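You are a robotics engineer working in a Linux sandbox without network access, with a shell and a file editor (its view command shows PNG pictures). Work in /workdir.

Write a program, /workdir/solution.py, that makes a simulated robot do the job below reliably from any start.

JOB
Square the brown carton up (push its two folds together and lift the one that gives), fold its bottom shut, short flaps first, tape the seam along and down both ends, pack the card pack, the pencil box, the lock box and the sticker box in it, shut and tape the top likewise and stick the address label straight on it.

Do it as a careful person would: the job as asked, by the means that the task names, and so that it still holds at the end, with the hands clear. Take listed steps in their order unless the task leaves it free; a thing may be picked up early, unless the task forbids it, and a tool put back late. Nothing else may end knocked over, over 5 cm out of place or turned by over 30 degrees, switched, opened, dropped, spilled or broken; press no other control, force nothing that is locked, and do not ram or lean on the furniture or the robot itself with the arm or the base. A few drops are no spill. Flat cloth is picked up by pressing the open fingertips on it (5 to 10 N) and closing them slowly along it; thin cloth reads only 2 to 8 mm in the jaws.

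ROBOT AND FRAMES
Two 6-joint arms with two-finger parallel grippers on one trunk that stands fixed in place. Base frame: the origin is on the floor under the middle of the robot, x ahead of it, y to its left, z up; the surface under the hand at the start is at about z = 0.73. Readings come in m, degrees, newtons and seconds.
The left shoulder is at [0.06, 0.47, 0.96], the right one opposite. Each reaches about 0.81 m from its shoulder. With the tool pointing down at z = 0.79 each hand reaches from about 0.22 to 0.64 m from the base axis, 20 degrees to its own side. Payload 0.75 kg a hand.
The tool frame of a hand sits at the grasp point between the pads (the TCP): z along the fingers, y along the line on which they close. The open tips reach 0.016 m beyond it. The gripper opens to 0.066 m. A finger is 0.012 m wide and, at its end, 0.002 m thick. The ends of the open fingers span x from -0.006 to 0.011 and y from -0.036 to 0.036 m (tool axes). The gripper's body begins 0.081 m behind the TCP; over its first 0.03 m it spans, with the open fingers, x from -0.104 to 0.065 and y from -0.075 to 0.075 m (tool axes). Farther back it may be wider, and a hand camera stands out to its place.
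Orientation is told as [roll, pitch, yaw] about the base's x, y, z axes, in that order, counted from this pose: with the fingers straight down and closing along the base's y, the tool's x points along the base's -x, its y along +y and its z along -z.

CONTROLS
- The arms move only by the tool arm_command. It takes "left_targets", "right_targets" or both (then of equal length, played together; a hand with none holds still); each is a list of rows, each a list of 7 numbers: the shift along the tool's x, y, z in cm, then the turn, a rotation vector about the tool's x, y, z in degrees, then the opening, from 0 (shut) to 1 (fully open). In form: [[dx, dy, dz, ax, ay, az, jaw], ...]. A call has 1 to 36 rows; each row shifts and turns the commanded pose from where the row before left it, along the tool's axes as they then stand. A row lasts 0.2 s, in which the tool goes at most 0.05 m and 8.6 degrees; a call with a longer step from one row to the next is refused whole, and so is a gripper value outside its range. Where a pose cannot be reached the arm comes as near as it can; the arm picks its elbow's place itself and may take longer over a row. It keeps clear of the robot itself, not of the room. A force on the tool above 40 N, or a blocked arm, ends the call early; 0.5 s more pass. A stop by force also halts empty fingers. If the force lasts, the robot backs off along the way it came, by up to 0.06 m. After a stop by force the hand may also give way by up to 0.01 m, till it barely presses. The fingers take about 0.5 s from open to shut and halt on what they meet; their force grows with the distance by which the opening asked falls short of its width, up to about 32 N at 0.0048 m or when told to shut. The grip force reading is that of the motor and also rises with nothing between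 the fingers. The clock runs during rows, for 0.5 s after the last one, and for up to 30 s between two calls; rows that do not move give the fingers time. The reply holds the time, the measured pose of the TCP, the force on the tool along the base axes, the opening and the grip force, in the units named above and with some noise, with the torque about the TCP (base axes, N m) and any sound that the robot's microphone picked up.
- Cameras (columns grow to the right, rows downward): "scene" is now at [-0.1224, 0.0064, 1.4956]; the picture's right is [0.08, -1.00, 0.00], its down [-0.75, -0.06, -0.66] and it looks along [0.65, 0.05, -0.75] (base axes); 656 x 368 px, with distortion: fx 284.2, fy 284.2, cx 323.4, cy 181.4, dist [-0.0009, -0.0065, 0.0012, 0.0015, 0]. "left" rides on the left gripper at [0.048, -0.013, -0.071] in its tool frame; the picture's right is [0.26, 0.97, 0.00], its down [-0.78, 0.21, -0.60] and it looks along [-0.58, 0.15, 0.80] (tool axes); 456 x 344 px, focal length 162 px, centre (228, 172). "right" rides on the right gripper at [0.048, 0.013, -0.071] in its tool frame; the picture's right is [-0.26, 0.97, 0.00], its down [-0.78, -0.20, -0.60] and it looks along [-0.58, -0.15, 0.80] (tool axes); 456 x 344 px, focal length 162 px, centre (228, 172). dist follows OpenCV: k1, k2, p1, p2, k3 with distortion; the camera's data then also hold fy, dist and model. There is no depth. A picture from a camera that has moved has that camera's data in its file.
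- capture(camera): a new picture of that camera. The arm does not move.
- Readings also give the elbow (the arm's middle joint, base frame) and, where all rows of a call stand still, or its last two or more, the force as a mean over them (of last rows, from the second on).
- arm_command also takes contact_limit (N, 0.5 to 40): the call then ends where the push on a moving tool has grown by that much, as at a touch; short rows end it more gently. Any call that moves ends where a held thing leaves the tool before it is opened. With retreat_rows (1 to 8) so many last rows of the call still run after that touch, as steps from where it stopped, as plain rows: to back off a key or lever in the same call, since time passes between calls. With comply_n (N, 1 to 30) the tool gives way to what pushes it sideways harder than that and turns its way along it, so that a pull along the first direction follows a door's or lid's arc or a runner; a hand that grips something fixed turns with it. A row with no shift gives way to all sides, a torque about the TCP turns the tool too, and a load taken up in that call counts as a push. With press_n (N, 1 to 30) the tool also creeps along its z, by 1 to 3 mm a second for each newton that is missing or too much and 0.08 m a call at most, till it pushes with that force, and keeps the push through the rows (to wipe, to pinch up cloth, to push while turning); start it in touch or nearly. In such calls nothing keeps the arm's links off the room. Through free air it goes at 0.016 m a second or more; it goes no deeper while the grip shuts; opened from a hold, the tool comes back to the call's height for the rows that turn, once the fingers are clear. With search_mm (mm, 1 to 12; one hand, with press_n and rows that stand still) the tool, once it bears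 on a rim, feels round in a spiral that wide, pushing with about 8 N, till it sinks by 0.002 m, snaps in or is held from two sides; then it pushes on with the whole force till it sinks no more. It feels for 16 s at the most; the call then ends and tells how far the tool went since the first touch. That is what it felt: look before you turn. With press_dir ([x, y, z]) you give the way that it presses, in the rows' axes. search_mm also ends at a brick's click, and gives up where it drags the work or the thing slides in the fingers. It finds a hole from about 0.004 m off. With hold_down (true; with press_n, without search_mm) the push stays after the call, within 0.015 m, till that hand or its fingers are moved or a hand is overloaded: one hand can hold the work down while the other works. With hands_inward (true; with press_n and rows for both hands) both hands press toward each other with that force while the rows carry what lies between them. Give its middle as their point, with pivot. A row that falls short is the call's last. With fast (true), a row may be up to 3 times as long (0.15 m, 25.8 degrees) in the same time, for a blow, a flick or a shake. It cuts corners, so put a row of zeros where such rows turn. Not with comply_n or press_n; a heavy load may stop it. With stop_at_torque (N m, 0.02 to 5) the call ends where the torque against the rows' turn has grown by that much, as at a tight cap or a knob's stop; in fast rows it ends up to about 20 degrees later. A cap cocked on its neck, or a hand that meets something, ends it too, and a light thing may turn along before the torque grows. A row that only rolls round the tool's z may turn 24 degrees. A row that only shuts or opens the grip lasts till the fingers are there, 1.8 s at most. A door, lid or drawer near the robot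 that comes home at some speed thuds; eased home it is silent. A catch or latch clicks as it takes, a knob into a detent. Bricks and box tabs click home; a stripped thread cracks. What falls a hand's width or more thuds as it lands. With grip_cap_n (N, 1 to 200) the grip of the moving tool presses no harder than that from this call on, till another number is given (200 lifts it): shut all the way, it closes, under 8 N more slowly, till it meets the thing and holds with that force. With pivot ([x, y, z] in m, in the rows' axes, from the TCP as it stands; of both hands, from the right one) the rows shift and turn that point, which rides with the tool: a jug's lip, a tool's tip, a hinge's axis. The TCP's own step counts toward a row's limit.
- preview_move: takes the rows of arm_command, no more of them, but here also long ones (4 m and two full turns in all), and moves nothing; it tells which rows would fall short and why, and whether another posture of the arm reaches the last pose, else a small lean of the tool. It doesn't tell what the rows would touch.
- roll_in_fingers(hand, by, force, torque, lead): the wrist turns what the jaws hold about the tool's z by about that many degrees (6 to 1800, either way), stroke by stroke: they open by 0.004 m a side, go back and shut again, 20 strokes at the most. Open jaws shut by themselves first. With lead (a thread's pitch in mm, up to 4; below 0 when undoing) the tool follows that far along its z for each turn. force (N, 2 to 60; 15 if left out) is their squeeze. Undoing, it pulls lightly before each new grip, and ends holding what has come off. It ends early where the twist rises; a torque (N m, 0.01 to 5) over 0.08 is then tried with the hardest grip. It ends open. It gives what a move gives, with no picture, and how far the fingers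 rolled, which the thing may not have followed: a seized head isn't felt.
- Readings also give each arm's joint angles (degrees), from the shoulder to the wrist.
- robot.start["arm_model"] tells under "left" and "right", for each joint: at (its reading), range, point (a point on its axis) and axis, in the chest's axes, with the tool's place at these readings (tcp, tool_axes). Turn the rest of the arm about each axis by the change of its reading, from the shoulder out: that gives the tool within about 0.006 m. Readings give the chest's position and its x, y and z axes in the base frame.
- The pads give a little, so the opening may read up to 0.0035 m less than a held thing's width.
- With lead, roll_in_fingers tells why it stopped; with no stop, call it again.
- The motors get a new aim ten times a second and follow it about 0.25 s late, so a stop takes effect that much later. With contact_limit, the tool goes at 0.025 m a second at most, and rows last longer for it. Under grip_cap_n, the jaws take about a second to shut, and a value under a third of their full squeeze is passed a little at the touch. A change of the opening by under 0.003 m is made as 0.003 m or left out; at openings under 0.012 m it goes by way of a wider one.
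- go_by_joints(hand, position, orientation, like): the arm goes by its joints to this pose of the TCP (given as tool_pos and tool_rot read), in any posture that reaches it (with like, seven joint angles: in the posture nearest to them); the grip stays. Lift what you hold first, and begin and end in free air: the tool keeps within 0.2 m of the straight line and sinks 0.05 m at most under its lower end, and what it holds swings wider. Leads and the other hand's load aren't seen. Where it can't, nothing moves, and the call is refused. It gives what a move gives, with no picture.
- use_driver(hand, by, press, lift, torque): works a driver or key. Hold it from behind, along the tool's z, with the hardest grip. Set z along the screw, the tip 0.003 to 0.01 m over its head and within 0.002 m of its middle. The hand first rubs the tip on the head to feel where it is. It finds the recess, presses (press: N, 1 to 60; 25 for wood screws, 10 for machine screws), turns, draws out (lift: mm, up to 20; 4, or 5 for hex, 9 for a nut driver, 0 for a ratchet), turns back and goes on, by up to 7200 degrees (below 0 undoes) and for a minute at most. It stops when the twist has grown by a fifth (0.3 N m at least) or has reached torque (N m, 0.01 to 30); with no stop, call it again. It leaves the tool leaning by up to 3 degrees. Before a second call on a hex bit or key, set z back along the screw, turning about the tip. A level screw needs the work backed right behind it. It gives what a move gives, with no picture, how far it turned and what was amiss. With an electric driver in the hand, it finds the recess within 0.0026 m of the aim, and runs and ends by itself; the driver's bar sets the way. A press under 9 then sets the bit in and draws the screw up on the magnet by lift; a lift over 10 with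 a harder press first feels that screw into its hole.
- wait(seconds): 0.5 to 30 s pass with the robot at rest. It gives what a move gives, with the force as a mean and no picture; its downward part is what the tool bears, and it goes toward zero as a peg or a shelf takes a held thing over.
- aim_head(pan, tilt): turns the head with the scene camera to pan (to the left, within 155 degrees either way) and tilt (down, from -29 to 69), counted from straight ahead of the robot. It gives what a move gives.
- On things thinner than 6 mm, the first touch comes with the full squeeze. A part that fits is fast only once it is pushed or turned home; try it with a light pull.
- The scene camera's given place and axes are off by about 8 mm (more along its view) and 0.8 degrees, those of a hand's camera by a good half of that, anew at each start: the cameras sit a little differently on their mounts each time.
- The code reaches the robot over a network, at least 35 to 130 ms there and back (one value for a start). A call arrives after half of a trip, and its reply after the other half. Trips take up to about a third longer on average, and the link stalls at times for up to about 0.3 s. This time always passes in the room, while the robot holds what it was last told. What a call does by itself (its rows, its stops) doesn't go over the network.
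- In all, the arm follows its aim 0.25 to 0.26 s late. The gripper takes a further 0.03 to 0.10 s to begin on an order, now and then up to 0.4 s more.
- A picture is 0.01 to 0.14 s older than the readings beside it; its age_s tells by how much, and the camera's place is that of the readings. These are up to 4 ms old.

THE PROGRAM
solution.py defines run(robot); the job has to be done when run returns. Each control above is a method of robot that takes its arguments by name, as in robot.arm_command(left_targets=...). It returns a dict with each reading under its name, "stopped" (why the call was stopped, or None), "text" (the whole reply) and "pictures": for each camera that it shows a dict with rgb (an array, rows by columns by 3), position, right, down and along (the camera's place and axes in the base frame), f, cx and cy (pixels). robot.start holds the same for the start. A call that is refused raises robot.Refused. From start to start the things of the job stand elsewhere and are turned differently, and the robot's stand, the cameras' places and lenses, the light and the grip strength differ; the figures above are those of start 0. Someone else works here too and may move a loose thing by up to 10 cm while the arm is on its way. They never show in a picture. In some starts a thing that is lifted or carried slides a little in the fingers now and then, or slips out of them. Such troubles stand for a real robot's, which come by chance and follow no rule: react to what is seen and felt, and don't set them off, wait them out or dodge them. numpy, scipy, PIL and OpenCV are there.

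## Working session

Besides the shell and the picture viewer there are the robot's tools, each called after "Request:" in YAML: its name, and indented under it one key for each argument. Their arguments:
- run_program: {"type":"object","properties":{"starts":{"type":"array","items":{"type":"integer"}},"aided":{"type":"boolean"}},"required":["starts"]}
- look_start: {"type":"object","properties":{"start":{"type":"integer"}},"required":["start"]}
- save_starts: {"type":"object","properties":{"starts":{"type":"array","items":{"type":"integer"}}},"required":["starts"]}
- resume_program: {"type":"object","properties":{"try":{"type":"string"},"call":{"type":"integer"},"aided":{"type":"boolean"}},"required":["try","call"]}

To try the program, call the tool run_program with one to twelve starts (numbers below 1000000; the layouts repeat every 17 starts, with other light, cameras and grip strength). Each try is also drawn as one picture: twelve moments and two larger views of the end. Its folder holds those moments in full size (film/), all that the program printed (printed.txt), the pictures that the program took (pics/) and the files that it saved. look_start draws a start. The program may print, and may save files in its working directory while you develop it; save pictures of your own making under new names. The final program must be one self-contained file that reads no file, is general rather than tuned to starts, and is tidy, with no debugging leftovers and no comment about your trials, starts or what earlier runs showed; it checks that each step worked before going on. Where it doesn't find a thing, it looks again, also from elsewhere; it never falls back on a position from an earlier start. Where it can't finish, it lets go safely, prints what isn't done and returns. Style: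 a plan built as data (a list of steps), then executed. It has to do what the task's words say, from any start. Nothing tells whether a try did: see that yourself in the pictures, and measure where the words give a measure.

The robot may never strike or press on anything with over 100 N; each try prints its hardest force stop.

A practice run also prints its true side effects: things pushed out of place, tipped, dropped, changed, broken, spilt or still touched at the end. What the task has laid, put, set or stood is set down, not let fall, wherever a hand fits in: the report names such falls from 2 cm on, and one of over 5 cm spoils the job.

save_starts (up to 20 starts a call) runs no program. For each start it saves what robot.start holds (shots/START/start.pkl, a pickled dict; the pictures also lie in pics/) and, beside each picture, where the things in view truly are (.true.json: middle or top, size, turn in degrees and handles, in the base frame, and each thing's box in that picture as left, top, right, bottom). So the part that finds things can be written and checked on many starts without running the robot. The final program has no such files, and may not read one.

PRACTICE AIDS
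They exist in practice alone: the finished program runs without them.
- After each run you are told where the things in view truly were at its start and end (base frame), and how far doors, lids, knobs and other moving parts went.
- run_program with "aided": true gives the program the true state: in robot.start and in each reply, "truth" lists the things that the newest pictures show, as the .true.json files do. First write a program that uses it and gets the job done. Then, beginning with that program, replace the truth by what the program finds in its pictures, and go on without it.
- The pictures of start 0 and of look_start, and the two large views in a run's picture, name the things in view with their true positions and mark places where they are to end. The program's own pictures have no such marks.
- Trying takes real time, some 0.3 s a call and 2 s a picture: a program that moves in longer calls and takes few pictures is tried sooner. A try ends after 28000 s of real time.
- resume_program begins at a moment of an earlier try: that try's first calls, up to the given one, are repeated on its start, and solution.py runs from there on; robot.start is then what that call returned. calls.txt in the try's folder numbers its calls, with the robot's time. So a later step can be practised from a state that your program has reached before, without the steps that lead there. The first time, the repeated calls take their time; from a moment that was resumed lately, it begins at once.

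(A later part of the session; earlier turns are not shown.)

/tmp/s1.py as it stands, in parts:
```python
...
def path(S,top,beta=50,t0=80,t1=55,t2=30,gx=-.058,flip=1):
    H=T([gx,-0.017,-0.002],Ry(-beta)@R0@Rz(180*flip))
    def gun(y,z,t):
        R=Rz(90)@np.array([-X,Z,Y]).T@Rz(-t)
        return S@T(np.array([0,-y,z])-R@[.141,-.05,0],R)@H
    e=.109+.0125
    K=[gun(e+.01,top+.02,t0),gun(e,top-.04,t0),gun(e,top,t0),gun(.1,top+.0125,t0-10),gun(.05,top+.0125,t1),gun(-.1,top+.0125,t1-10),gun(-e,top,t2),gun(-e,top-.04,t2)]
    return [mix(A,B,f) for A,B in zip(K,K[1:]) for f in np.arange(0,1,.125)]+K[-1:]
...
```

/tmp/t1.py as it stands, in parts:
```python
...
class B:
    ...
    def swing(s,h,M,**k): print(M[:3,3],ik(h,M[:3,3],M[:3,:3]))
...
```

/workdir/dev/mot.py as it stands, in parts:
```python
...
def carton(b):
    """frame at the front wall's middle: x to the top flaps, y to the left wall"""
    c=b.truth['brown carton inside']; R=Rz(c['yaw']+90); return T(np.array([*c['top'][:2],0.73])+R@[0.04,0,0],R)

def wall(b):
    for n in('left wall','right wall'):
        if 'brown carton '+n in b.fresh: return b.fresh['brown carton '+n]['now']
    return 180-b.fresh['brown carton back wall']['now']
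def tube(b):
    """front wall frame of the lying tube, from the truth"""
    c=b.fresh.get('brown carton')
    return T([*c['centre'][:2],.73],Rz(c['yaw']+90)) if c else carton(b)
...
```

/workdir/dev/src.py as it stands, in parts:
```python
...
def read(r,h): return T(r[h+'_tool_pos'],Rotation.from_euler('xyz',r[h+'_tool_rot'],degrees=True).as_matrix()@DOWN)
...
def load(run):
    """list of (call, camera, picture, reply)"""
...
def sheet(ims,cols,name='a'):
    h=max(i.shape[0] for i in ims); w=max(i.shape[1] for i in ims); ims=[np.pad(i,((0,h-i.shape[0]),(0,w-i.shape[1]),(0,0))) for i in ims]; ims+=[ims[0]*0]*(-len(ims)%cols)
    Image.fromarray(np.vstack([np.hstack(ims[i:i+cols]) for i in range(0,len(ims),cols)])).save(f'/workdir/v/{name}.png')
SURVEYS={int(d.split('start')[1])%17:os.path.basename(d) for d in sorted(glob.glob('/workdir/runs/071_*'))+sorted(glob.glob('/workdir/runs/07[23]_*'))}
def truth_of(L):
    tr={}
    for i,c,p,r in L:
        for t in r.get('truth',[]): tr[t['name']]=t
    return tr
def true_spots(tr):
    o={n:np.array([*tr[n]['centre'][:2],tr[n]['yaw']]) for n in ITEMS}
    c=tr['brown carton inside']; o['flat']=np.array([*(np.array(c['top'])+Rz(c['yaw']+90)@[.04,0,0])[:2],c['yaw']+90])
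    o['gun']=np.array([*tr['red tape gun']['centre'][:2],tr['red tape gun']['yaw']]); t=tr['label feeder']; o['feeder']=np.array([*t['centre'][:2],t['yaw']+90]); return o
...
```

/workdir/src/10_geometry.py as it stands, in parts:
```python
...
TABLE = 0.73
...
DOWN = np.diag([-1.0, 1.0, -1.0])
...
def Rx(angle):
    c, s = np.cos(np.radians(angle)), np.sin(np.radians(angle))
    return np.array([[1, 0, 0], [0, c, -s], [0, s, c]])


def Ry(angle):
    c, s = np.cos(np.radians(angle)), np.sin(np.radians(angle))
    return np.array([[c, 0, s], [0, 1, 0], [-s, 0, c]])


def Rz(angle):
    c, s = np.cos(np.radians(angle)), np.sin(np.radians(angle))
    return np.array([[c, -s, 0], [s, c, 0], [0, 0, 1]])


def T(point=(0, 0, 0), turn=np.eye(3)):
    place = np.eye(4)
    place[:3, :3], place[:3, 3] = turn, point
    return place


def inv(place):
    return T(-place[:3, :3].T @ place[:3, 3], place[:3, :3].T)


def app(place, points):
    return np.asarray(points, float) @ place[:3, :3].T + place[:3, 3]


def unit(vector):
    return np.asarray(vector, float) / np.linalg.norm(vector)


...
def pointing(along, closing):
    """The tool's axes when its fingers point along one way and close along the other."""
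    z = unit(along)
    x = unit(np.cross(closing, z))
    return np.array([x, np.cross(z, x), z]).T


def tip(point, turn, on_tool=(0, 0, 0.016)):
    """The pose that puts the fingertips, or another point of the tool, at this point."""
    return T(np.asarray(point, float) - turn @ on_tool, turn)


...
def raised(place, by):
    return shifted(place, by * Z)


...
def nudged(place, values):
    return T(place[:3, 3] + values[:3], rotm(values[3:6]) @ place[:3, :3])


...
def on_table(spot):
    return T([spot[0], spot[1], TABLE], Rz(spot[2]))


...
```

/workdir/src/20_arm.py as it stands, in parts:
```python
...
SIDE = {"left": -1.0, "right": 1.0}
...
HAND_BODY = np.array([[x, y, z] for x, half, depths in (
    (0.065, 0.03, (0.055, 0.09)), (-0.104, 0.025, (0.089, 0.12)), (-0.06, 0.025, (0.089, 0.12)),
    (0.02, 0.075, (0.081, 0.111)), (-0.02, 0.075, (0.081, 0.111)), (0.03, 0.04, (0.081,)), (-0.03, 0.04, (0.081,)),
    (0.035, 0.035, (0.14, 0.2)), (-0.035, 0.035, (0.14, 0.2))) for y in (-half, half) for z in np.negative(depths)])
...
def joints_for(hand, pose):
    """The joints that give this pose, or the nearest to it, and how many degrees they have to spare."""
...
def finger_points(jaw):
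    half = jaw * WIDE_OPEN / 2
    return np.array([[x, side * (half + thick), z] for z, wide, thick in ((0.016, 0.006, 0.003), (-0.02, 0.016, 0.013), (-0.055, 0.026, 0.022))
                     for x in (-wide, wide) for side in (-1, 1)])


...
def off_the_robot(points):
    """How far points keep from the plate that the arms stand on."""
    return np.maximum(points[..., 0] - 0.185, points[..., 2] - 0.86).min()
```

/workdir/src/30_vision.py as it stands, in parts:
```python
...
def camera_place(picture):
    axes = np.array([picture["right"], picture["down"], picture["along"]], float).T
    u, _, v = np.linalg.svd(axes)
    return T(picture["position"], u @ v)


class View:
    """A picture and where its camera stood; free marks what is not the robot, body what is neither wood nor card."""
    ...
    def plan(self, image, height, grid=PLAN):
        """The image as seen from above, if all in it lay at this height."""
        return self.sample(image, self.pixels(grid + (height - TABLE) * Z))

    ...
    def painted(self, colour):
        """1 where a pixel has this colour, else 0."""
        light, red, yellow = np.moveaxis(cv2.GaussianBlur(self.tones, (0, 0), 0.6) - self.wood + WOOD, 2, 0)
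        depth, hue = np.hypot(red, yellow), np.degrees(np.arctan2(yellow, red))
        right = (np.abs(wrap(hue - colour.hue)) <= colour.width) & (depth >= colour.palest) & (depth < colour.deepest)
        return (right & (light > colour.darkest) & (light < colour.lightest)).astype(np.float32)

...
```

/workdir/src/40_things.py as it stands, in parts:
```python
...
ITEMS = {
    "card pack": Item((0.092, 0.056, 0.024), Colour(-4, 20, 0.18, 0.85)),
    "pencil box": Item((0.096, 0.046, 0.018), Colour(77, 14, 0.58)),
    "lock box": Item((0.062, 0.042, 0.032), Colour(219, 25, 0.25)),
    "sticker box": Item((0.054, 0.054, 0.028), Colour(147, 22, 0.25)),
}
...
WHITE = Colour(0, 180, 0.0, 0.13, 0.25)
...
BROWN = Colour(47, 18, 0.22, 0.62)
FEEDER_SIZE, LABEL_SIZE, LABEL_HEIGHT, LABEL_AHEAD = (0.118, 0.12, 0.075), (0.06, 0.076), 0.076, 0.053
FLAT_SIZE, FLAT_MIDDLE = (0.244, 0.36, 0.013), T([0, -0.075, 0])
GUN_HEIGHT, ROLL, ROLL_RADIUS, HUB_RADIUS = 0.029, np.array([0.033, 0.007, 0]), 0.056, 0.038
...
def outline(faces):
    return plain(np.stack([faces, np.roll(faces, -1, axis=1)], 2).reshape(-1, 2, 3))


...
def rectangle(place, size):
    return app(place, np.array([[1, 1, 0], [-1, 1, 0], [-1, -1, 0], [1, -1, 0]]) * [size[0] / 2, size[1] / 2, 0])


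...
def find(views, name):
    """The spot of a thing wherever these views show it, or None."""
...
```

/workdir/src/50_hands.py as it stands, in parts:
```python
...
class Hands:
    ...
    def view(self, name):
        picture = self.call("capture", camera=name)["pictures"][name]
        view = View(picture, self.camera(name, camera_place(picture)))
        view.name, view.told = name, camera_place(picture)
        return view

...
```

```bash
cd /workdir
cat >> src/40_things.py <<'E'
def largest_patch(mask):
    """The outline of the largest patch of a map, as points on the table."""
    contours = cv2.findContours(mask.astype(np.uint8), cv2.RETR_EXTERNAL, cv2.CHAIN_APPROX_NONE)[0]
    cells = max(contours, key=cv2.contourArea)[:, 0] if contours else np.zeros((0, 2), int)
    return PLAN[cells[:, 1], cells[:, 0], :2]


def find_table(view):
    """The outline of what the view shows of the table."""
    wood = view.plan(view.painted(BROWN._replace(darkest=-0.35)), TABLE)
    return cv2.convexHull(largest_patch(cv2.morphologyEx(wood, cv2.MORPH_OPEN, np.ones((5, 5))) > 0.5).astype(np.float32))


def find_leaflet(view):
    """The spot of the folded card that stands at the back, or None."""
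    white = view.plan(view.painted(WHITE._replace(darkest=0.1)), TABLE) * (PLAN[..., 1] > -0.6)
    rim = largest_patch(cv2.morphologyEx(white, cv2.MORPH_CLOSE, np.ones((7, 7))) > 0.5)
    if len(rim) < 120:
        return None
    turn = max(range(-25, 26), key=lambda turn: np.histogram(along := rim @ Rz(turn)[:2, 0], 1, along.min() + np.array([0, 0.012]))[0][0])
    local = rim @ Rz(turn)[:2, :2]
    foot = local[local[:, 0] < local[:, 0].min() + 0.015]
    return np.array([*Rz(turn)[:2, :2] @ [foot[:, 0].min() + LEAFLET_SIZE[0] / 2, foot[:, 1].max() - LEAFLET_SIZE[1] / 2], turn])


def boxes_of(name, spot):
    """Boxes that hold a thing on the table."""
    place = on_table(spot)
    if name == "gun":
        return [(place @ T(ROLL), (0.112, 0.066, 0.058)), (place @ T(ROLL), (0.066, 0.112, 0.058)), (place @ T(ROLL), (0.094, 0.094, 0.058)),
                (place @ T([-0.09, -0.017, 0]), (0.127, 0.024, 0.046)), (place @ T([0.105, -0.04, 0]), (0.1, 0.046, 0.056))]
    if name == "feeder":
        return [(place, FEEDER_SIZE), (place @ T([-LABEL_AHEAD, 0, LABEL_HEIGHT - 0.003]), (*LABEL_SIZE, 0.004))]
    if name == "leaflet":
        return [(place, (*LEAFLET_SIZE[:2], 0.1)), (place, (0.12, LEAFLET_SIZE[1], 0.19)), (place, (0.06, *LEAFLET_SIZE[1:]))]
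    return [(place @ FLAT_MIDDLE, FLAT_SIZE)] if name == "flat" else [(place, ITEMS[name].size)]


E
sed -i 's/^FLAT_SIZE, FLAT_MIDDLE/LEAFLET_SIZE = (0.19, 0.42, 0.28)\nFLAT_SIZE, FLAT_MIDDLE/' src/40_things.py
cat > /tmp/a.py <<'E'
exec(open('/workdir/dev/src.py').read())
ims=[];W={}
for n in range(17):
    L=load(SURVEYS[n]); TR=truth_of(L); tr=true_spots(TR); p=[x[2] for x in L if x[1]=='scene'][1]; v=View(p,camera_place(p))
    if os.path.exists(f'/tmp/cal{n}.pkl'): v.place=nudged(v.place,pickle.load(open(f'/tmp/cal{n}.pkl','rb'))[0][:6])
    l=find_leaflet(v); t=TR.get('carton leaflet'); hull=find_table(v); print(n,l,t and (t['centre'],t['yaw']+90,t['size']),hull[:,0].min(0),hull[:,0].max(0))
    W[n]=(dict(tr,leaflet=l),hull)
    im=np.ascontiguousarray(v.plan(v.rgb,TABLE)); c=lambda P:((np.array(P)[:,1::-1]-[-.76,.17])/CELL).astype(np.int32)
    cv2.polylines(im,[c(hull[:,0])],True,(0,255,255)); 
    for k,s in W[n][0].items():
        for b in boxes_of(k,s): cv2.polylines(im,[c(rectangle(*b))],True,(0,255,0))
    ims.append(im[::-1,::-1])
sheet(ims,4); pickle.dump(W,open('/workdir/dev/worlds.pkl','wb'))
E
python3 /tmp/a.py
```

```text
0 [ 0.731 -0.15  -3.   ] ([0.728, -0.15, 0.863], -3.0, [0.42, 0.193, 0.265]) [ 0.222 -0.708] [0.866 0.5  ]
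1 [ 0.811 -0.343 -7.   ] ([0.809, -0.33, 0.863], -6.0, [0.42, 0.193, 0.265]) [ 0.242 -0.76 ] [0.866 0.352]
2 [ 0.738 -0.376 -4.   ] ([0.73, -0.377, 0.863], -5.0, [0.42, 0.193, 0.265]) [ 0.19 -0.76] [0.866 0.352]
3 [ 0.696 -0.275 -4.   ] ([0.695, -0.272, 0.863], -4.0, [0.42, 0.193, 0.265]) [ 0.186 -0.76 ] [0.838 0.348]
4 [ 0.769 -0.246  0.   ] None [ 0.194 -0.76 ] [0.866 0.4  ]
5 [ 0.813 -0.298  0.   ] ([0.806, -0.29, 0.863], 0.0, [0.42, 0.193, 0.265]) [ 0.246 -0.76 ] [0.866 0.344]
6 [ 0.748 -0.258 -7.   ] ([0.744, -0.262, 0.863], -7.0, [0.42, 0.193, 0.265]) [ 0.246 -0.76 ] [0.866 0.356]
7 [ 0.813 -0.346  0.   ] ([0.806, -0.34, 0.863], 0.0, [0.42, 0.193, 0.265]) [ 0.254 -0.76 ] [0.866 0.296]
8 [ 0.865 -0.246  0.   ] ([0.856, -0.24, 0.863], 0.0, [0.42, 0.193, 0.265]) [ 0.298 -0.76 ] [0.866 0.4  ]
9 [ 0.729 -0.282  0.   ] ([0.726, -0.28, 0.863], -1.0, [0.42, 0.193, 0.265]) [ 0.198 -0.76 ] [0.866 0.404]
10 [ 0.759 -0.263 -4.   ] ([0.748, -0.261, 0.863], -5.0, [0.42, 0.193, 0.265]) [ 0.198 -0.752] [0.866 0.448]
11 [ 0.77  -0.119 -1.   ] ([0.762, -0.12, 0.863], -1.0, [0.42, 0.193, 0.265]) [ 0.226 -0.696] [0.866 0.504]
12 [ 0.746 -0.203 -1.   ] ([0.756, -0.19, 0.863], 0.0, [0.42, 0.193, 0.265]) [ 0.19  -0.736] [0.866 0.436]
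13 [ 0.798 -0.193 -6.   ] None [ 0.226 -0.76 ] [0.866 0.344]
14 [ 0.861 -0.202  0.   ] ([0.856, -0.19, 0.863], 0.0, [0.42, 0.193, 0.265]) [ 0.29  -0.756] [0.866 0.448]
15 [ 0.757 -0.338  0.   ] ([0.756, -0.34, 0.863], 0.0, [0.42, 0.193, 0.265]) [ 0.206 -0.76 ] [0.866 0.3  ]
16 [ 0.785 -0.246  0.   ] ([0.764, -0.24, 0.863], 1.0, [0.42, 0.193, 0.265]) [ 0.218 -0.76 ] [0.866 0.396]
```

View /workdir/v/a.png

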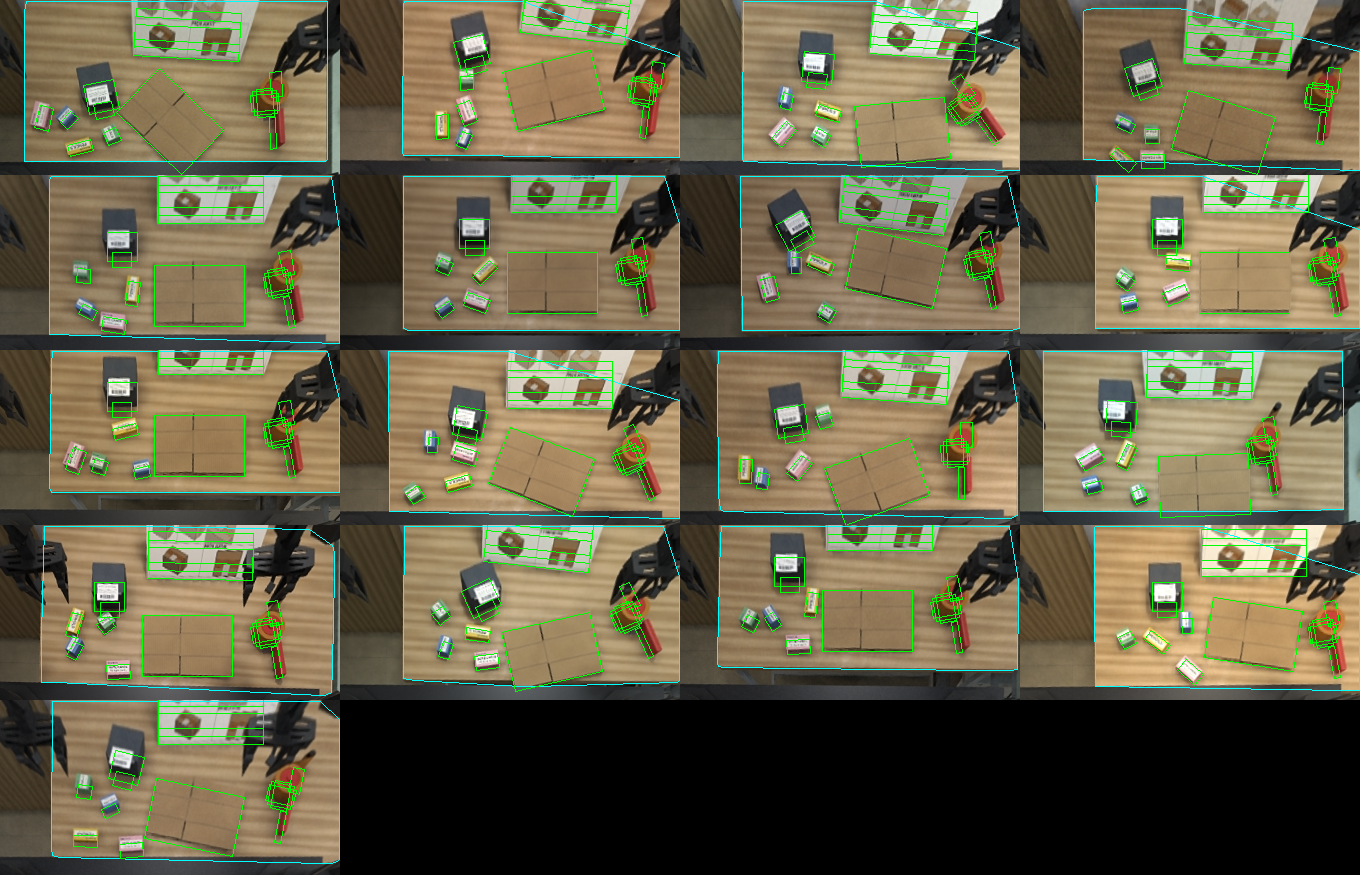

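```bash
cd /workdir && cat > src/45_carton.py <<'E'
# ---------------------------------------------------------------- the opened carton

# Its place is the middle of its four walls: y along the seam toward the near end, x toward the left long wall.
HALF_WIDE, HALF_LONG, FLAP = 0.075, 0.105, 0.076
SHORT_HINGE, LONG_HINGE, LID, BOARD = 0.042, 0.046, 0.049, 0.004
ON_FLAPS, ON_BOTTOM = LONG_HINGE + FLAP, LID
Carton = namedtuple("Carton", "spot skew flaps height lying", defaults=(False,))
OPEN, SHUT = (0.0,) * 4, (90.0,) * 4  # the upper flaps: left, near, right, far; inward counts up


def place_of(carton):
    if carton.lying:
        skew = np.radians(carton.skew)
        return on_table(carton.spot) @ T([0, HALF_WIDE * np.sin(skew), BOARD + HALF_WIDE * np.cos(skew)], Ry(-90))
    return raised(on_table(carton.spot), carton.height)


def panels_of(carton):
    """Walls and flaps as parallelograms, each beginning with its hinge."""
    across, along = HALF_WIDE * Rz(carton.skew)[:, 0] + BOARD / 2 * X, (HALF_LONG + BOARD / 2) * Y
    corners = np.array([across - along, across + along, along - across, -across - along])
    panels = []
    for k, angle in enumerate(np.radians(carton.flaps)):
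        start, end, hinge = corners[k], corners[(k + 1) % 4], (LONG_HINGE, SHORT_HINGE)[k % 2] * Z
        run = unit(end - start)
        panels.append([start - hinge, end - hinge, end + hinge, start + hinge])
        swings = [(hinge, np.cos(angle) * Z + np.sin(angle) * np.cross(Z, run))] if k % 2 == 0 or min(carton.flaps[::2]) < 75 else []
        for level, way in swings + ([(-hinge, -Z)] if carton.height == ON_FLAPS else []):
            a, b = start + level + BOARD * run * (k % 2), end + level - BOARD * run * (k % 2)
            panels.append([a, b, b + FLAP * way, a + FLAP * way])
    return app(place_of(carton), panels)


def carton_shape(carton):
    panels = panels_of(carton)
    return outline(panels), panels


def carton_box(carton):
    place = on_table(carton.spot)
    points = app(inv(place), panels_of(carton).reshape(-1, 3))
    low, high = points.min(0), points.max(0)
    return place @ T((low + high) / 2 * [1, 1, 0]), (*(high - low + BOARD)[:2], high[2] + BOARD)


E
cat > src/60_holds.py <<'E'
# ---------------------------------------------------------------- where the hands go on the carton

END = {"left": 1.0, "right": -1.0}
TIP_CORNER = (-0.006, 0, 0.016)
ROLLER, ROLLER_RADIUS = np.array([0.141, -0.05, 0]), 0.0125
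GUN_GRIP = T([-0.056, -0.017, -0.002], Ry(-20) @ DOWN @ Rz(180))
GUN_HANGING = T([-0.05, -0.02, 0], Ry(-38) @ DOWN @ Rz(180))


def fold_touch(flat, hand, y, z, lean):
    """Both fingertips against one fold of the flat carton."""
    return flat @ tip([0, y, z], Rz(-90 * END[hand]) @ Ry(-lean) @ DOWN, TIP_CORNER)


def opening(flat, angle, roll, leans, squeeze, slide, heights=(0.0, 0.0)):
    """Both hands on the folds while the carton opens to this angle, rolled over its right lower crease."""
    crease = np.array([-HALF_LONG - slide, BOARD])
    left = crease + 2 * HALF_LONG * Rz(roll)[:2, 0]
    right = crease + 2 * HALF_WIDE * Rz(180 - angle + roll)[:2, 0]
    inward = unit(left - right) * squeeze / 2
    return {"left": fold_touch(flat, "left", *(left - inward + [0, heights[0] - BOARD]), leans[0]),
            "right": fold_touch(flat, "right", *(right + inward + [0, heights[1] - 0.012]), leans[1])}


def roof_pinch(tube):
    """The right hand on the upper bottom flap of the lying carton, in the carton's place."""
    turn = Ry(90) @ Ry(30) @ Rz(25) @ pointing(X, -Z)
    return T((HALF_WIDE + BOARD / 2) * Rz(tube.skew)[:, 0] + [0, -0.005, ON_FLAPS - 0.012], turn)


def short_pinch(place, hand, angle, lean=None, skew=0.0):
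    """A light pinch in which a short flap can swing."""
    end, reach = END[hand], 0.054
    lean = np.interp(angle, [0, 45, 90, 115], [6, 24, 42, 44]) if lean is None else lean
    across = np.radians(angle + lean)
    gap = (BOARD * np.cos(across) + (FLAP - reach) * np.sin(across)) * np.clip((100 - angle - lean) / 25, 0, 1)
    point = Rx(end * angle) @ [0, end * BOARD, reach]
    return place @ T([0, end * HALF_LONG, SHORT_HINGE], Rz(skew)) @ tip(point, Rx(-end * lean) @ DOWN, (0, end * gap / 2, 0.016))


def toggle(place, x, y, z, lean=33, away=0):
    """The right hand's open fingers, leaning over the right wall."""
    return place @ tip([x, y, SHORT_HINGE + z], Rx(away) @ Ry(-lean) @ DOWN)


def side_pinch(place, angle, back=0.0):
    """The left hand on the near end of the left long flap."""
    hold = T([BOARD / 2, 0.095 + back, 0.05], Rz(-90) @ Ry(-72) @ DOWN @ Rz(180))
    return place @ T([HALF_WIDE, 0, LONG_HINGE], Ry(-angle)) @ hold


def long_push(place, hand, angle, lean, reach=0.056, off=0.0, y=0.02):
    """Both fingertips on the outside of a long flap, or on its inside where off is below 0."""
    side = END[hand]
    point = [side * HALF_WIDE, y, LONG_HINGE] + Ry(-side * angle) @ [side * (BOARD + off), 0, reach]
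    return place @ tip(point, Ry(side * lean) @ DOWN)


def holding(place, x, y=0.03, z=0.0, turn=0.0):
    """The left hand's fingers laid flat on the shut flaps."""
    return place @ tip([x, y, LID + z], Rz(turn) @ Ry(62) @ DOWN, TIP_CORNER)


def gun_at(place, y, z, raise_by, x=0.0):
    """The gun's place with its roller's middle there and its handle raised toward the near end."""
    turn = np.array([-Y, Z, -X]).T @ Rz(-raise_by)
    return place @ T(np.array([x, y, z]) - turn @ ROLLER, turn)


def corner_grip(line, hand, roll, pitch, off=0.0):
    """Open fingers round an upright edge of the carton; the line's x runs through two such edges."""
    end = END[hand]
    turn = pointing(-end * X, end * Y)
    turn = turn if turn[2, 0] > 0 else turn @ Rz(180)
    return line @ T(turn=Rx(-roll)) @ T([end * 0.102, 0, 0], Rz(-12)) @ tip([end * off, 0, 0], Ry(-end * pitch) @ turn)


E
cat > dev/an_reach.py <<'E'
exec(open('/workdir/dev/src.py').read())
def keys(S):
    K={}
    for ph,hh in(('B',ON_FLAPS),('T',ON_BOTTOM)):
        M=raised(S,hh)
        for h in SIDE: K[ph+'short'+h[0]]=[(h,short_pinch(M,h,a)) for a in(0,45,90,115)]
        K[ph+'toggle']=[('right',toggle(M,.045,y,z)) for y,z in((-.02,.09),(0,-.02))]
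        K[ph+'side']=[('left',side_pinch(M,a,b)) for a in((0,40,80) if ph=='B' else(-35,0,40,80)) for b in(0,.045)]
        K[ph+'push']=[('right',long_push(M,'right',a,33)) for a in(-35,0,90)]
        K[ph+'hold']=[('left',holding(M,x,z=z)) for x,z in((-.018,0),(.06,.05))]
        g=lambda *a:('right',gun_at(M,*a)@GUN_HANGING)
        K[ph+'far']=[g(-.15,.09,82),g(-.11,-.0,82),g(-.12,.055,80)]
        K[ph+'top']=[g(-.09,.045,60),g(0,.045,55),g(.1,.045,50)]
        K[ph+'near']=[g(.11,.045,28),g(.11,.005,28)]
    return K
def rate(h,P):
    q,m=joints_for(h,P); pts=app(P,np.vstack([HAND_BODY,finger_points(1)])); return m,off_the_robot(pts)*1000
if __name__=='__main__':
  print(' '*17,' '.join(f'{k:>8}' for k in keys(T())))
  for az in(135,145,155,165):
    for x,y in((.36,-.06),(.40,-.04),(.44,-.04),(.36,-.12),(.40,-.10),(.44,-.10),(.40,-.15)):
        K=keys(on_table([x,y,az-90])); print(f'{az} {x:.2f} {y:.2f}   ',' '.join('%4.0f/%3.0f'%tuple(np.min([rate(*p) for p in v],0).clip(-99,99)) for v in K.values()))
E
python3 dev/an_reach.py
```

```text
                   Bshortl  Bshortr  Btoggle    Bside    Bpush    Bhold     Bfar     Btop    Bnear  Tshortl  Tshortr  Ttoggle    Tside    Tpush    Thold     Tfar     Ttop    Tnear
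135 0.36 -0.06      13/ 37   29/ 99   21/ 99   21/-16   21/ 66   18/ 99   14/ 99   35/ 99   14/ 63    5/ 22   22/ 99   11/ 93    1/-54   10/ 30   12/ 99    0/ 99   29/ 95   11/-10
135 0.40 -0.04       9/ 62   10/ 99   26/ 99    9/ 18   24/ 94    5/ 99   16/ 99   29/ 99    5/ 63    6/ 57   13/ 99   16/ 99    5/-42   12/ 36    7/ 99    3/ 99   27/ 95    7/-10
135 0.44 -0.04       9/ 99   -8/ 99   29/ 99   -0/ 19   25/ 99  -15/ 99   18/ 99   27/ 99    5/ 63   -3/ 73    1/ 99   19/ 99   -1/-23   12/ 62  -11/ 99    6/ 99   23/ 97    7/-10
135 0.36 -0.12      14/ 37   34/ 99   16/ 99   26/-16   17/ 66   -4/ 99   13/ 99   30/ 99   31/ 63    4/ 22   27/ 99    4/ 93   -5/-54    4/ 30   -4/ 99   -0/ 99   24/ 95   24/-10
135 0.40 -0.10      15/ 62   26/ 99   20/ 99   22/ 18   19/ 94  -15/ 99   15/ 99   28/ 99   28/ 63    9/ 57   19/ 99    9/ 99    3/-42    6/ 36  -11/ 99    2/ 99   21/ 95   21/-10
135 0.44 -0.10       4/ 99   11/ 99   23/ 99   13/ 19   21/ 99  -34/ 99   17/ 99   25/ 99   28/ 63    9/ 73   10/ 99   12/ 99    9/-23    8/ 62  -30/ 99    6/ 99   18/ 97   21/-10
135 0.40 -0.15     -10/ 62   30/ 99   16/ 99   21/ 18   16/ 94  -34/ 99   16/ 99   23/ 99   37/ 63    2/ 57   22/ 99    4/ 99   -3/-42    2/ 36  -30/ 99    6/ 99   17/ 95   29/-10
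145 0.36 -0.06       3/ 32   22/ 99   20/ 99   24/-23   19/ 70   25/ 99   17/ 99   24/ 99   32/ 63   -2/  3   15/ 99    9/ 90   11/-54    6/ 33   18/ 99    5/ 99   17/ 95   24/-10
145 0.40 -0.04       8/ 54   -2/ 99   25/ 99   23/ -4   22/ 99   22/ 99   20/ 99   22/ 99   29/ 63    1/ 41    1/ 99   15/ 99    1/-54    9/ 56   14/ 99    9/ 99   15/ 95   22/-10
145 0.44 -0.04      18/ 83  -20/ 99   29/ 99   27/ 19   25/ 99   11/ 99   23/ 99   21/ 99   30/ 63   -3/ 73  -17/ 99   20/ 99   -5/-42   11/ 79    7/ 99   13/ 99   12/ 95   22/-10
145 0.36 -0.12       8/ 32   28/ 99   16/ 99   26/-23   16/ 70   15/ 99   19/ 99   19/ 99   42/ 63   -1/  3   21/ 99    4/ 90   16/-54    2/ 33    8/ 99   10/ 99   12/ 95   33/-10
145 0.40 -0.10      10/ 54   18/ 99   20/ 99   28/ -4   19/ 99    9/ 99   21/ 99   17/ 99   40/ 63    1/ 41   11/ 99   10/ 99   10/-54    6/ 56    4/ 99   12/ 99    9/ 95   31/-10
145 0.44 -0.10      -0/ 83   -3/ 99   24/ 99   27/ 19   22/ 99   -8/ 99   24/ 99   15/ 99   40/ 63   10/ 73   -3/ 99   14/ 99    4/-42   10/ 79  -11/ 99   15/ 99    6/ 95   32/-10
145 0.40 -0.15     -16/ 54   23/ 99   18/ 99   22/ -4   18/ 99  -12/ 99   24/ 99   13/ 99   47/ 63   -4/ 41   16/ 99    7/ 99   11/-54    5/ 56  -12/ 99   17/ 99    4/ 95   38/-10
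155 0.36 -0.06      -3/ 32    9/ 99   22/ 97   28/-24   20/ 78   30/ 99   24/ 99   14/ 99   43/ 63   -3/-12    7/ 99   12/ 90   18/-59    8/ 44   22/ 99   16/ 99    5/ 95   34/-10
155 0.40 -0.04       0/ 47  -18/ 99   27/ 99   29/-16   24/ 99   28/ 99   28/ 99   15/ 99   41/ 63   -4/ 28  -15/ 99   18/ 99   19/-54   13/ 75   20/ 99   19/ 99    4/ 95   33/-10
155 0.44 -0.04       7/ 68  -38/ 99   31/ 99   29/ 16   28/ 99   21/ 99   16/ 99   15/ 99   42/ 63   -1/ 68  -36/ 99   23/ 99   18/-54   17/ 93   14/ 99   23/ 99    3/ 95   33/-10
155 0.36 -0.12       0/ 32   22/ 99   19/ 97   20/-24   19/ 78   21/ 99   28/ 99   11/ 99   46/ 63   -5/-12   15/ 99    9/ 90   10/-59    8/ 44   14/ 99   21/ 99   -1/ 95   41/-10
155 0.40 -0.10       3/ 47    1/ 99   24/ 99   23/-16   22/ 99   19/ 99   30/ 99   11/ 99   49/ 63   -3/ 28    1/ 99   14/ 99   12/-54   12/ 75   11/ 99   22/ 99   -2/ 95   40/-10
155 0.44 -0.10      -7/ 68  -20/ 99   28/ 99   22/ 16   26/ 99    9/ 99   28/ 99   12/ 99   47/ 63    4/ 68  -18/ 99   19/ 99   11/-54   16/ 93    3/ 99   26/ 99   -1/ 95   41/-10
155 0.40 -0.15     -24/ 47   14/ 99   22/ 99   14/-16   23/ 99    3/ 99   34/ 99   11/ 99   37/ 63  -12/ 28    9/ 99   13/ 99    4/-54   12/ 75   -0/ 99   27/ 99   -2/ 95   35/-10
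165 0.36 -0.06      -3/ 30   -9/ 99   26/ 96   22/-24   25/ 87   34/ 93   34/ 99   12/ 99   43/ 63    1/-19   -9/ 99   17/ 92   12/-69   14/ 58   26/ 88   26/ 99   -2/ 95   42/-10
165 0.40 -0.04      -5/ 40  -35/ 99   31/ 99   24/-23   29/ 99   32/ 99   15/ 99   12/ 99   46/ 63   -2/ 20  -33/ 99   22/ 99   14/-57   19/ 79   24/ 99   29/ 99    2/ 95   42/-10
165 0.44 -0.04       0/ 60  -55/ 99   26/ 99   23/ 11   33/ 99   27/ 99   -3/ 99   10/ 99   44/ 63   -3/ 60  -53/ 99   26/ 99   13/-54   24/ 99   19/ 99   16/ 99    1/ 95   42/-10
165 0.36 -0.12     -10/ 30   11/ 99   24/ 96   11/-24   25/ 87   26/ 93   37/ 99   12/ 99   30/ 63   -3/-19    8/ 99   15/ 92    1/-69   15/ 58   18/ 88   30/ 99    3/ 95   29/-10
165 0.40 -0.10      -7/ 40  -15/ 99   29/ 99   15/-23   29/ 99   24/ 99   29/ 99    9/ 99   32/ 63   -4/ 20  -13/ 99   20/ 99    5/-57   19/ 79   16/ 99   32/ 99    2/ 95   31/-10
165 0.44 -0.10     -16/ 60  -36/ 99   33/ 99   14/ 11   32/ 99   18/ 99   10/ 99    7/ 99   31/ 63   -4/ 60  -34/ 99   25/ 99    4/-54   23/ 99   11/ 99   30/ 99   -3/ 95   29/-10
165 0.40 -0.15     -33/ 40   -1/ 99   28/ 99    3/-23   30/ 99   15/ 99   37/ 99    7/ 99   22/ 63  -22/ 20   -1/ 99   20/ 99   -8/-57   20/ 79    8/ 99   36/ 99   -1/ 95   20/-10
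```

```bash
cd /workdir; ls; wc -l src/*.py dev/wrap.py dev/src.py; cat mk.sh; cat src/10_geometry.py src/20_arm.py
```

```text
__pycache__
dev
last.sh
mk.sh
pics
rs.sh
runs
shots
show.py
solution.py
src
start0
tools_m.py
v
  137 src/10_geometry.py
   85 src/20_arm.py
  234 src/30_vision.py
  243 src/40_things.py
   45 src/45_carton.py
  242 src/50_hands.py
   42 src/55_survey.py
   77 src/60_holds.py
   51 dev/wrap.py
   43 dev/src.py
 1199 total
#!/bin/bash
cd /workdir; cat src/*.py dev/wrap.py "$@" > solution.py; python3 -m py_compile solution.py
"""Erects a flat carton, tapes its bottom, packs four boxes in it, tapes its top and labels it.

Lengths are in metres and angles in degrees. A place or pose is a 4 x 4 matrix in the base frame.
"""
import itertools
from collections import namedtuple

import cv2
import numpy as np
from scipy.ndimage import gaussian_filter1d, maximum_filter1d
from scipy.spatial.distance import cdist
from scipy.spatial.transform import Rotation

TABLE = 0.73
X, Y, Z = np.eye(3)
DOWN = np.diag([-1.0, 1.0, -1.0])


class Trouble(Exception):
    """A step did not work; the text says what was seen or felt."""


# ---------------------------------------------------------------- geometry

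def Rx(angle):
    c, s = np.cos(np.radians(angle)), np.sin(np.radians(angle))
    return np.array([[1, 0, 0], [0, c, -s], [0, s, c]])


def Ry(angle):
    c, s = np.cos(np.radians(angle)), np.sin(np.radians(angle))
    return np.array([[c, 0, s], [0, 1, 0], [-s, 0, c]])


def Rz(angle):
    c, s = np.cos(np.radians(angle)), np.sin(np.radians(angle))
    return np.array([[c, -s, 0], [s, c, 0], [0, 0, 1]])


def T(point=(0, 0, 0), turn=np.eye(3)):
    place = np.eye(4)
    place[:3, :3], place[:3, 3] = turn, point
    return place


def inv(place):
    return T(-place[:3, :3].T @ place[:3, 3], place[:3, :3].T)


def app(place, points):
    return np.asarray(points, float) @ place[:3, :3].T + place[:3, 3]


def unit(vector):
    return np.asarray(vector, float) / np.linalg.norm(vector)


def wrap(angle, period=360.0):
    return (np.asarray(angle) + period / 2) % period - period / 2


def rotv(turn):
    return Rotation.from_matrix(turn).as_rotvec(degrees=True)


def rotm(vector):
    return Rotation.from_rotvec(vector, degrees=True).as_matrix()


def pointing(along, closing):
    """The tool's axes when its fingers point along one way and close along the other."""
    z = unit(along)
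    x = unit(np.cross(closing, z))
    return np.array([x, np.cross(z, x), z]).T


def tip(point, turn, on_tool=(0, 0, 0.016)):
    """The pose that puts the fingertips, or another point of the tool, at this point."""
    return T(np.asarray(point, float) - turn @ on_tool, turn)


def shifted(place, by):
    return T(place[:3, 3] + by, place[:3, :3])


def raised(place, by):
    return shifted(place, by * Z)


def backed(pose, by):
    return pose @ T(-by * Z)


def nudged(place, values):
    return T(place[:3, 3] + values[:3], rotm(values[3:6]) @ place[:3, :3])


def mix(a, b, share):
    turn = rotm(rotv(a[:3, :3].T @ b[:3, :3]) * share)
    return T(a[:3, 3] + (b[:3, 3] - a[:3, 3]) * share, a[:3, :3] @ turn)


def apart(a, b):
    """Distance and angle between two places."""
    cosine = ((a[:3, :3] * b[:3, :3]).sum() - 1) / 2
    return np.array([np.linalg.norm(a[:3, 3] - b[:3, 3]), np.degrees(np.arccos(np.clip(cosine, -1, 1)))])


def on_table(spot):
    return T([spot[0], spot[1], TABLE], Rz(spot[2]))


def spot_of(place):
    return np.array([place[0, 3], place[1, 3], np.degrees(np.arctan2(place[1, 0], place[0, 0]))])


def shares(count):
    return np.arange(1, count + 1) / count


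def sweep(start, end, step):
    """Values from one step after start up to end."""
    return start + (end - start) * shares(max(1, int(np.ceil(abs(end - start) / step))))


def box_distance(points, place, size):
    """Distance of points from a box that stands on the origin of its place; below 0 inside."""
    beyond = np.abs(app(inv(place), points) - [0, 0, size[2] / 2]) - np.divide(size, 2)
    return np.linalg.norm(beyond.clip(0), axis=-1) + beyond.max(-1).clip(max=0)


def box_points(place, size, spacing=0.03):
    """Points on the sides and top of such a box."""
    grid = np.array(list(itertools.product(*(np.linspace(-1, 1, 2 + int(s / spacing)) for s in size))))
    return app(place, (grid[np.abs(grid).max(1) == 1] + Z) * np.divide(size, 2))


# ---------------------------------------------------------------- the arms' build

SIDE = {"left": -1.0, "right": 1.0}
OTHER = {"left": "right", "right": "left"}
UPPER_ARM, FOREARM, HAND, ELBOW_BEND = 0.3059, 0.3, 0.1997, 11.31
JOINT_RANGE = np.array([[-175, 175], [-104, 70], [2, 158], [-175, 175], [6, 126], [-175, 175]], float)
JOINT_GIVE = np.array([0.6, 0.22, 0.3, 0.9, 0.35, 2.5])  # degrees per N m
JOINT_FLEX = np.array([0.0, 0.1, 0.0, 0.6, 0.0, 0.0])  # the same, but hidden from the motors
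JOINT_LAG = np.array([0.26, 0.5, 0.5, 0.15, 0.13, 0.37])  # friction keeps a joint this far behind
JOINT_SAG = np.array([0.0, 1.87, 2.08, 4.3, 3.2, 0.0])  # degrees per metre of lever of the hand's own weight
WIDE_OPEN = 0.066
HAND_BODY = np.array([[x, y, z] for x, half, depths in (
    (0.065, 0.03, (0.055, 0.09)), (-0.104, 0.025, (0.089, 0.12)), (-0.06, 0.025, (0.089, 0.12)),
    (0.02, 0.075, (0.081, 0.111)), (-0.02, 0.075, (0.081, 0.111)), (0.03, 0.04, (0.081,)), (-0.03, 0.04, (0.081,)),
    (0.035, 0.035, (0.14, 0.2)), (-0.035, 0.035, (0.14, 0.2))) for y in (-half, half) for z in np.negative(depths)])


def shoulder(hand):
    return np.array([0.06, -0.47 * SIDE[hand], 0.96])


def chain(hand, joints):
    """The tool's pose, and a point and the axis of each joint."""
    side, top = SIDE[hand], shoulder(hand)
    waist = Rz(side * joints[0])
    elbow = top + UPPER_ARM * (waist @ Ry(joints[1] + ELBOW_BEND))[:, 2]
    fore = waist @ Ry(joints[1] + joints[2])
    wrist = elbow + FOREARM * fore[:, 2]
    bent = fore @ Rz(side * joints[3]) @ Ry(joints[4])
    tool = bent @ Rz(side * joints[5])
    axes = np.array([side * Z, waist[:, 1], waist[:, 1], side * fore[:, 2], bent[:, 1], side * tool[:, 2]])
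    return T(wrist + HAND * tool[:, 2], tool), np.array([top, top, elbow, wrist, wrist, wrist]), axes


def pose_at(hand, joints):
    return chain(hand, joints)[0]


def joints_for(hand, pose):
    """The joints that give this pose, or the nearest to it, and how many degrees they have to spare."""
    side = SIDE[hand]
    wrist = pose[:3, 3] - HAND * pose[:3, 2] - shoulder(hand)
    reach = np.linalg.norm(wrist)
    cosine = min(1.0, (reach ** 2 - UPPER_ARM ** 2 - FOREARM ** 2) / (2 * UPPER_ARM * FOREARM))
    elbow = np.arccos(max(cosine, -1))
    lean = np.arctan2(np.hypot(*wrist[:2]), wrist[2]) - np.arctan2(FOREARM * np.sin(elbow), UPPER_ARM + FOREARM * cosine)
    waist, lean, elbow = np.degrees([np.arctan2(wrist[1], wrist[0]), lean, elbow])
    rest = (Rz(waist) @ Ry(lean + elbow)).T @ pose[:3, :3]
    roll, bend, spin = np.degrees([np.arctan2(rest[1, 2], rest[0, 2]), np.arccos(np.clip(rest[2, 2], -1, 1)),
                                   np.arctan2(rest[2, 1], -rest[2, 0])])
    joints = np.array([side * waist, lean - ELBOW_BEND, elbow + ELBOW_BEND, side * roll, bend, side * spin])
    spare = min((joints - JOINT_RANGE[:, 0]).min(), (JOINT_RANGE[:, 1] - joints).min(), (0.602 - reach) * 600)
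    return joints, spare


def joint_torques(hand, joints, force, on_tool):
    """What a force on a point of the tool does to the joints."""
    pose, points, axes = chain(hand, joints)
    return np.cross(axes, app(pose, on_tool) - points) @ np.asarray(force, float)


def pressing(hand, pose, push, on_tool=(0, 0, 0.016)):
    """The aim that keeps the soft arm at this pose while it pushes with this force."""
    joints, spare = joints_for(hand, pose)
    if spare < -3:
        return pose
    return pose_at(hand, joints + (JOINT_GIVE + JOINT_FLEX) * joint_torques(hand, joints, push, on_tool))


def finger_points(jaw):
    half = jaw * WIDE_OPEN / 2
    return np.array([[x, side * (half + thick), z] for z, wide, thick in ((0.016, 0.006, 0.003), (-0.02, 0.016, 0.013), (-0.055, 0.026, 0.022))
                     for x in (-wide, wide) for side in (-1, 1)])


def forearm_points(hand, joints):
    elbow, wrist = chain(hand, joints)[1][2:4]
    return elbow + (wrist - elbow) * np.linspace(0, 1, 9)[:, None]


def off_the_robot(points):
    """How far points keep from the plate that the arms stand on."""
    return np.maximum(points[..., 0] - 0.185, points[..., 2] - 0.86).min()
```

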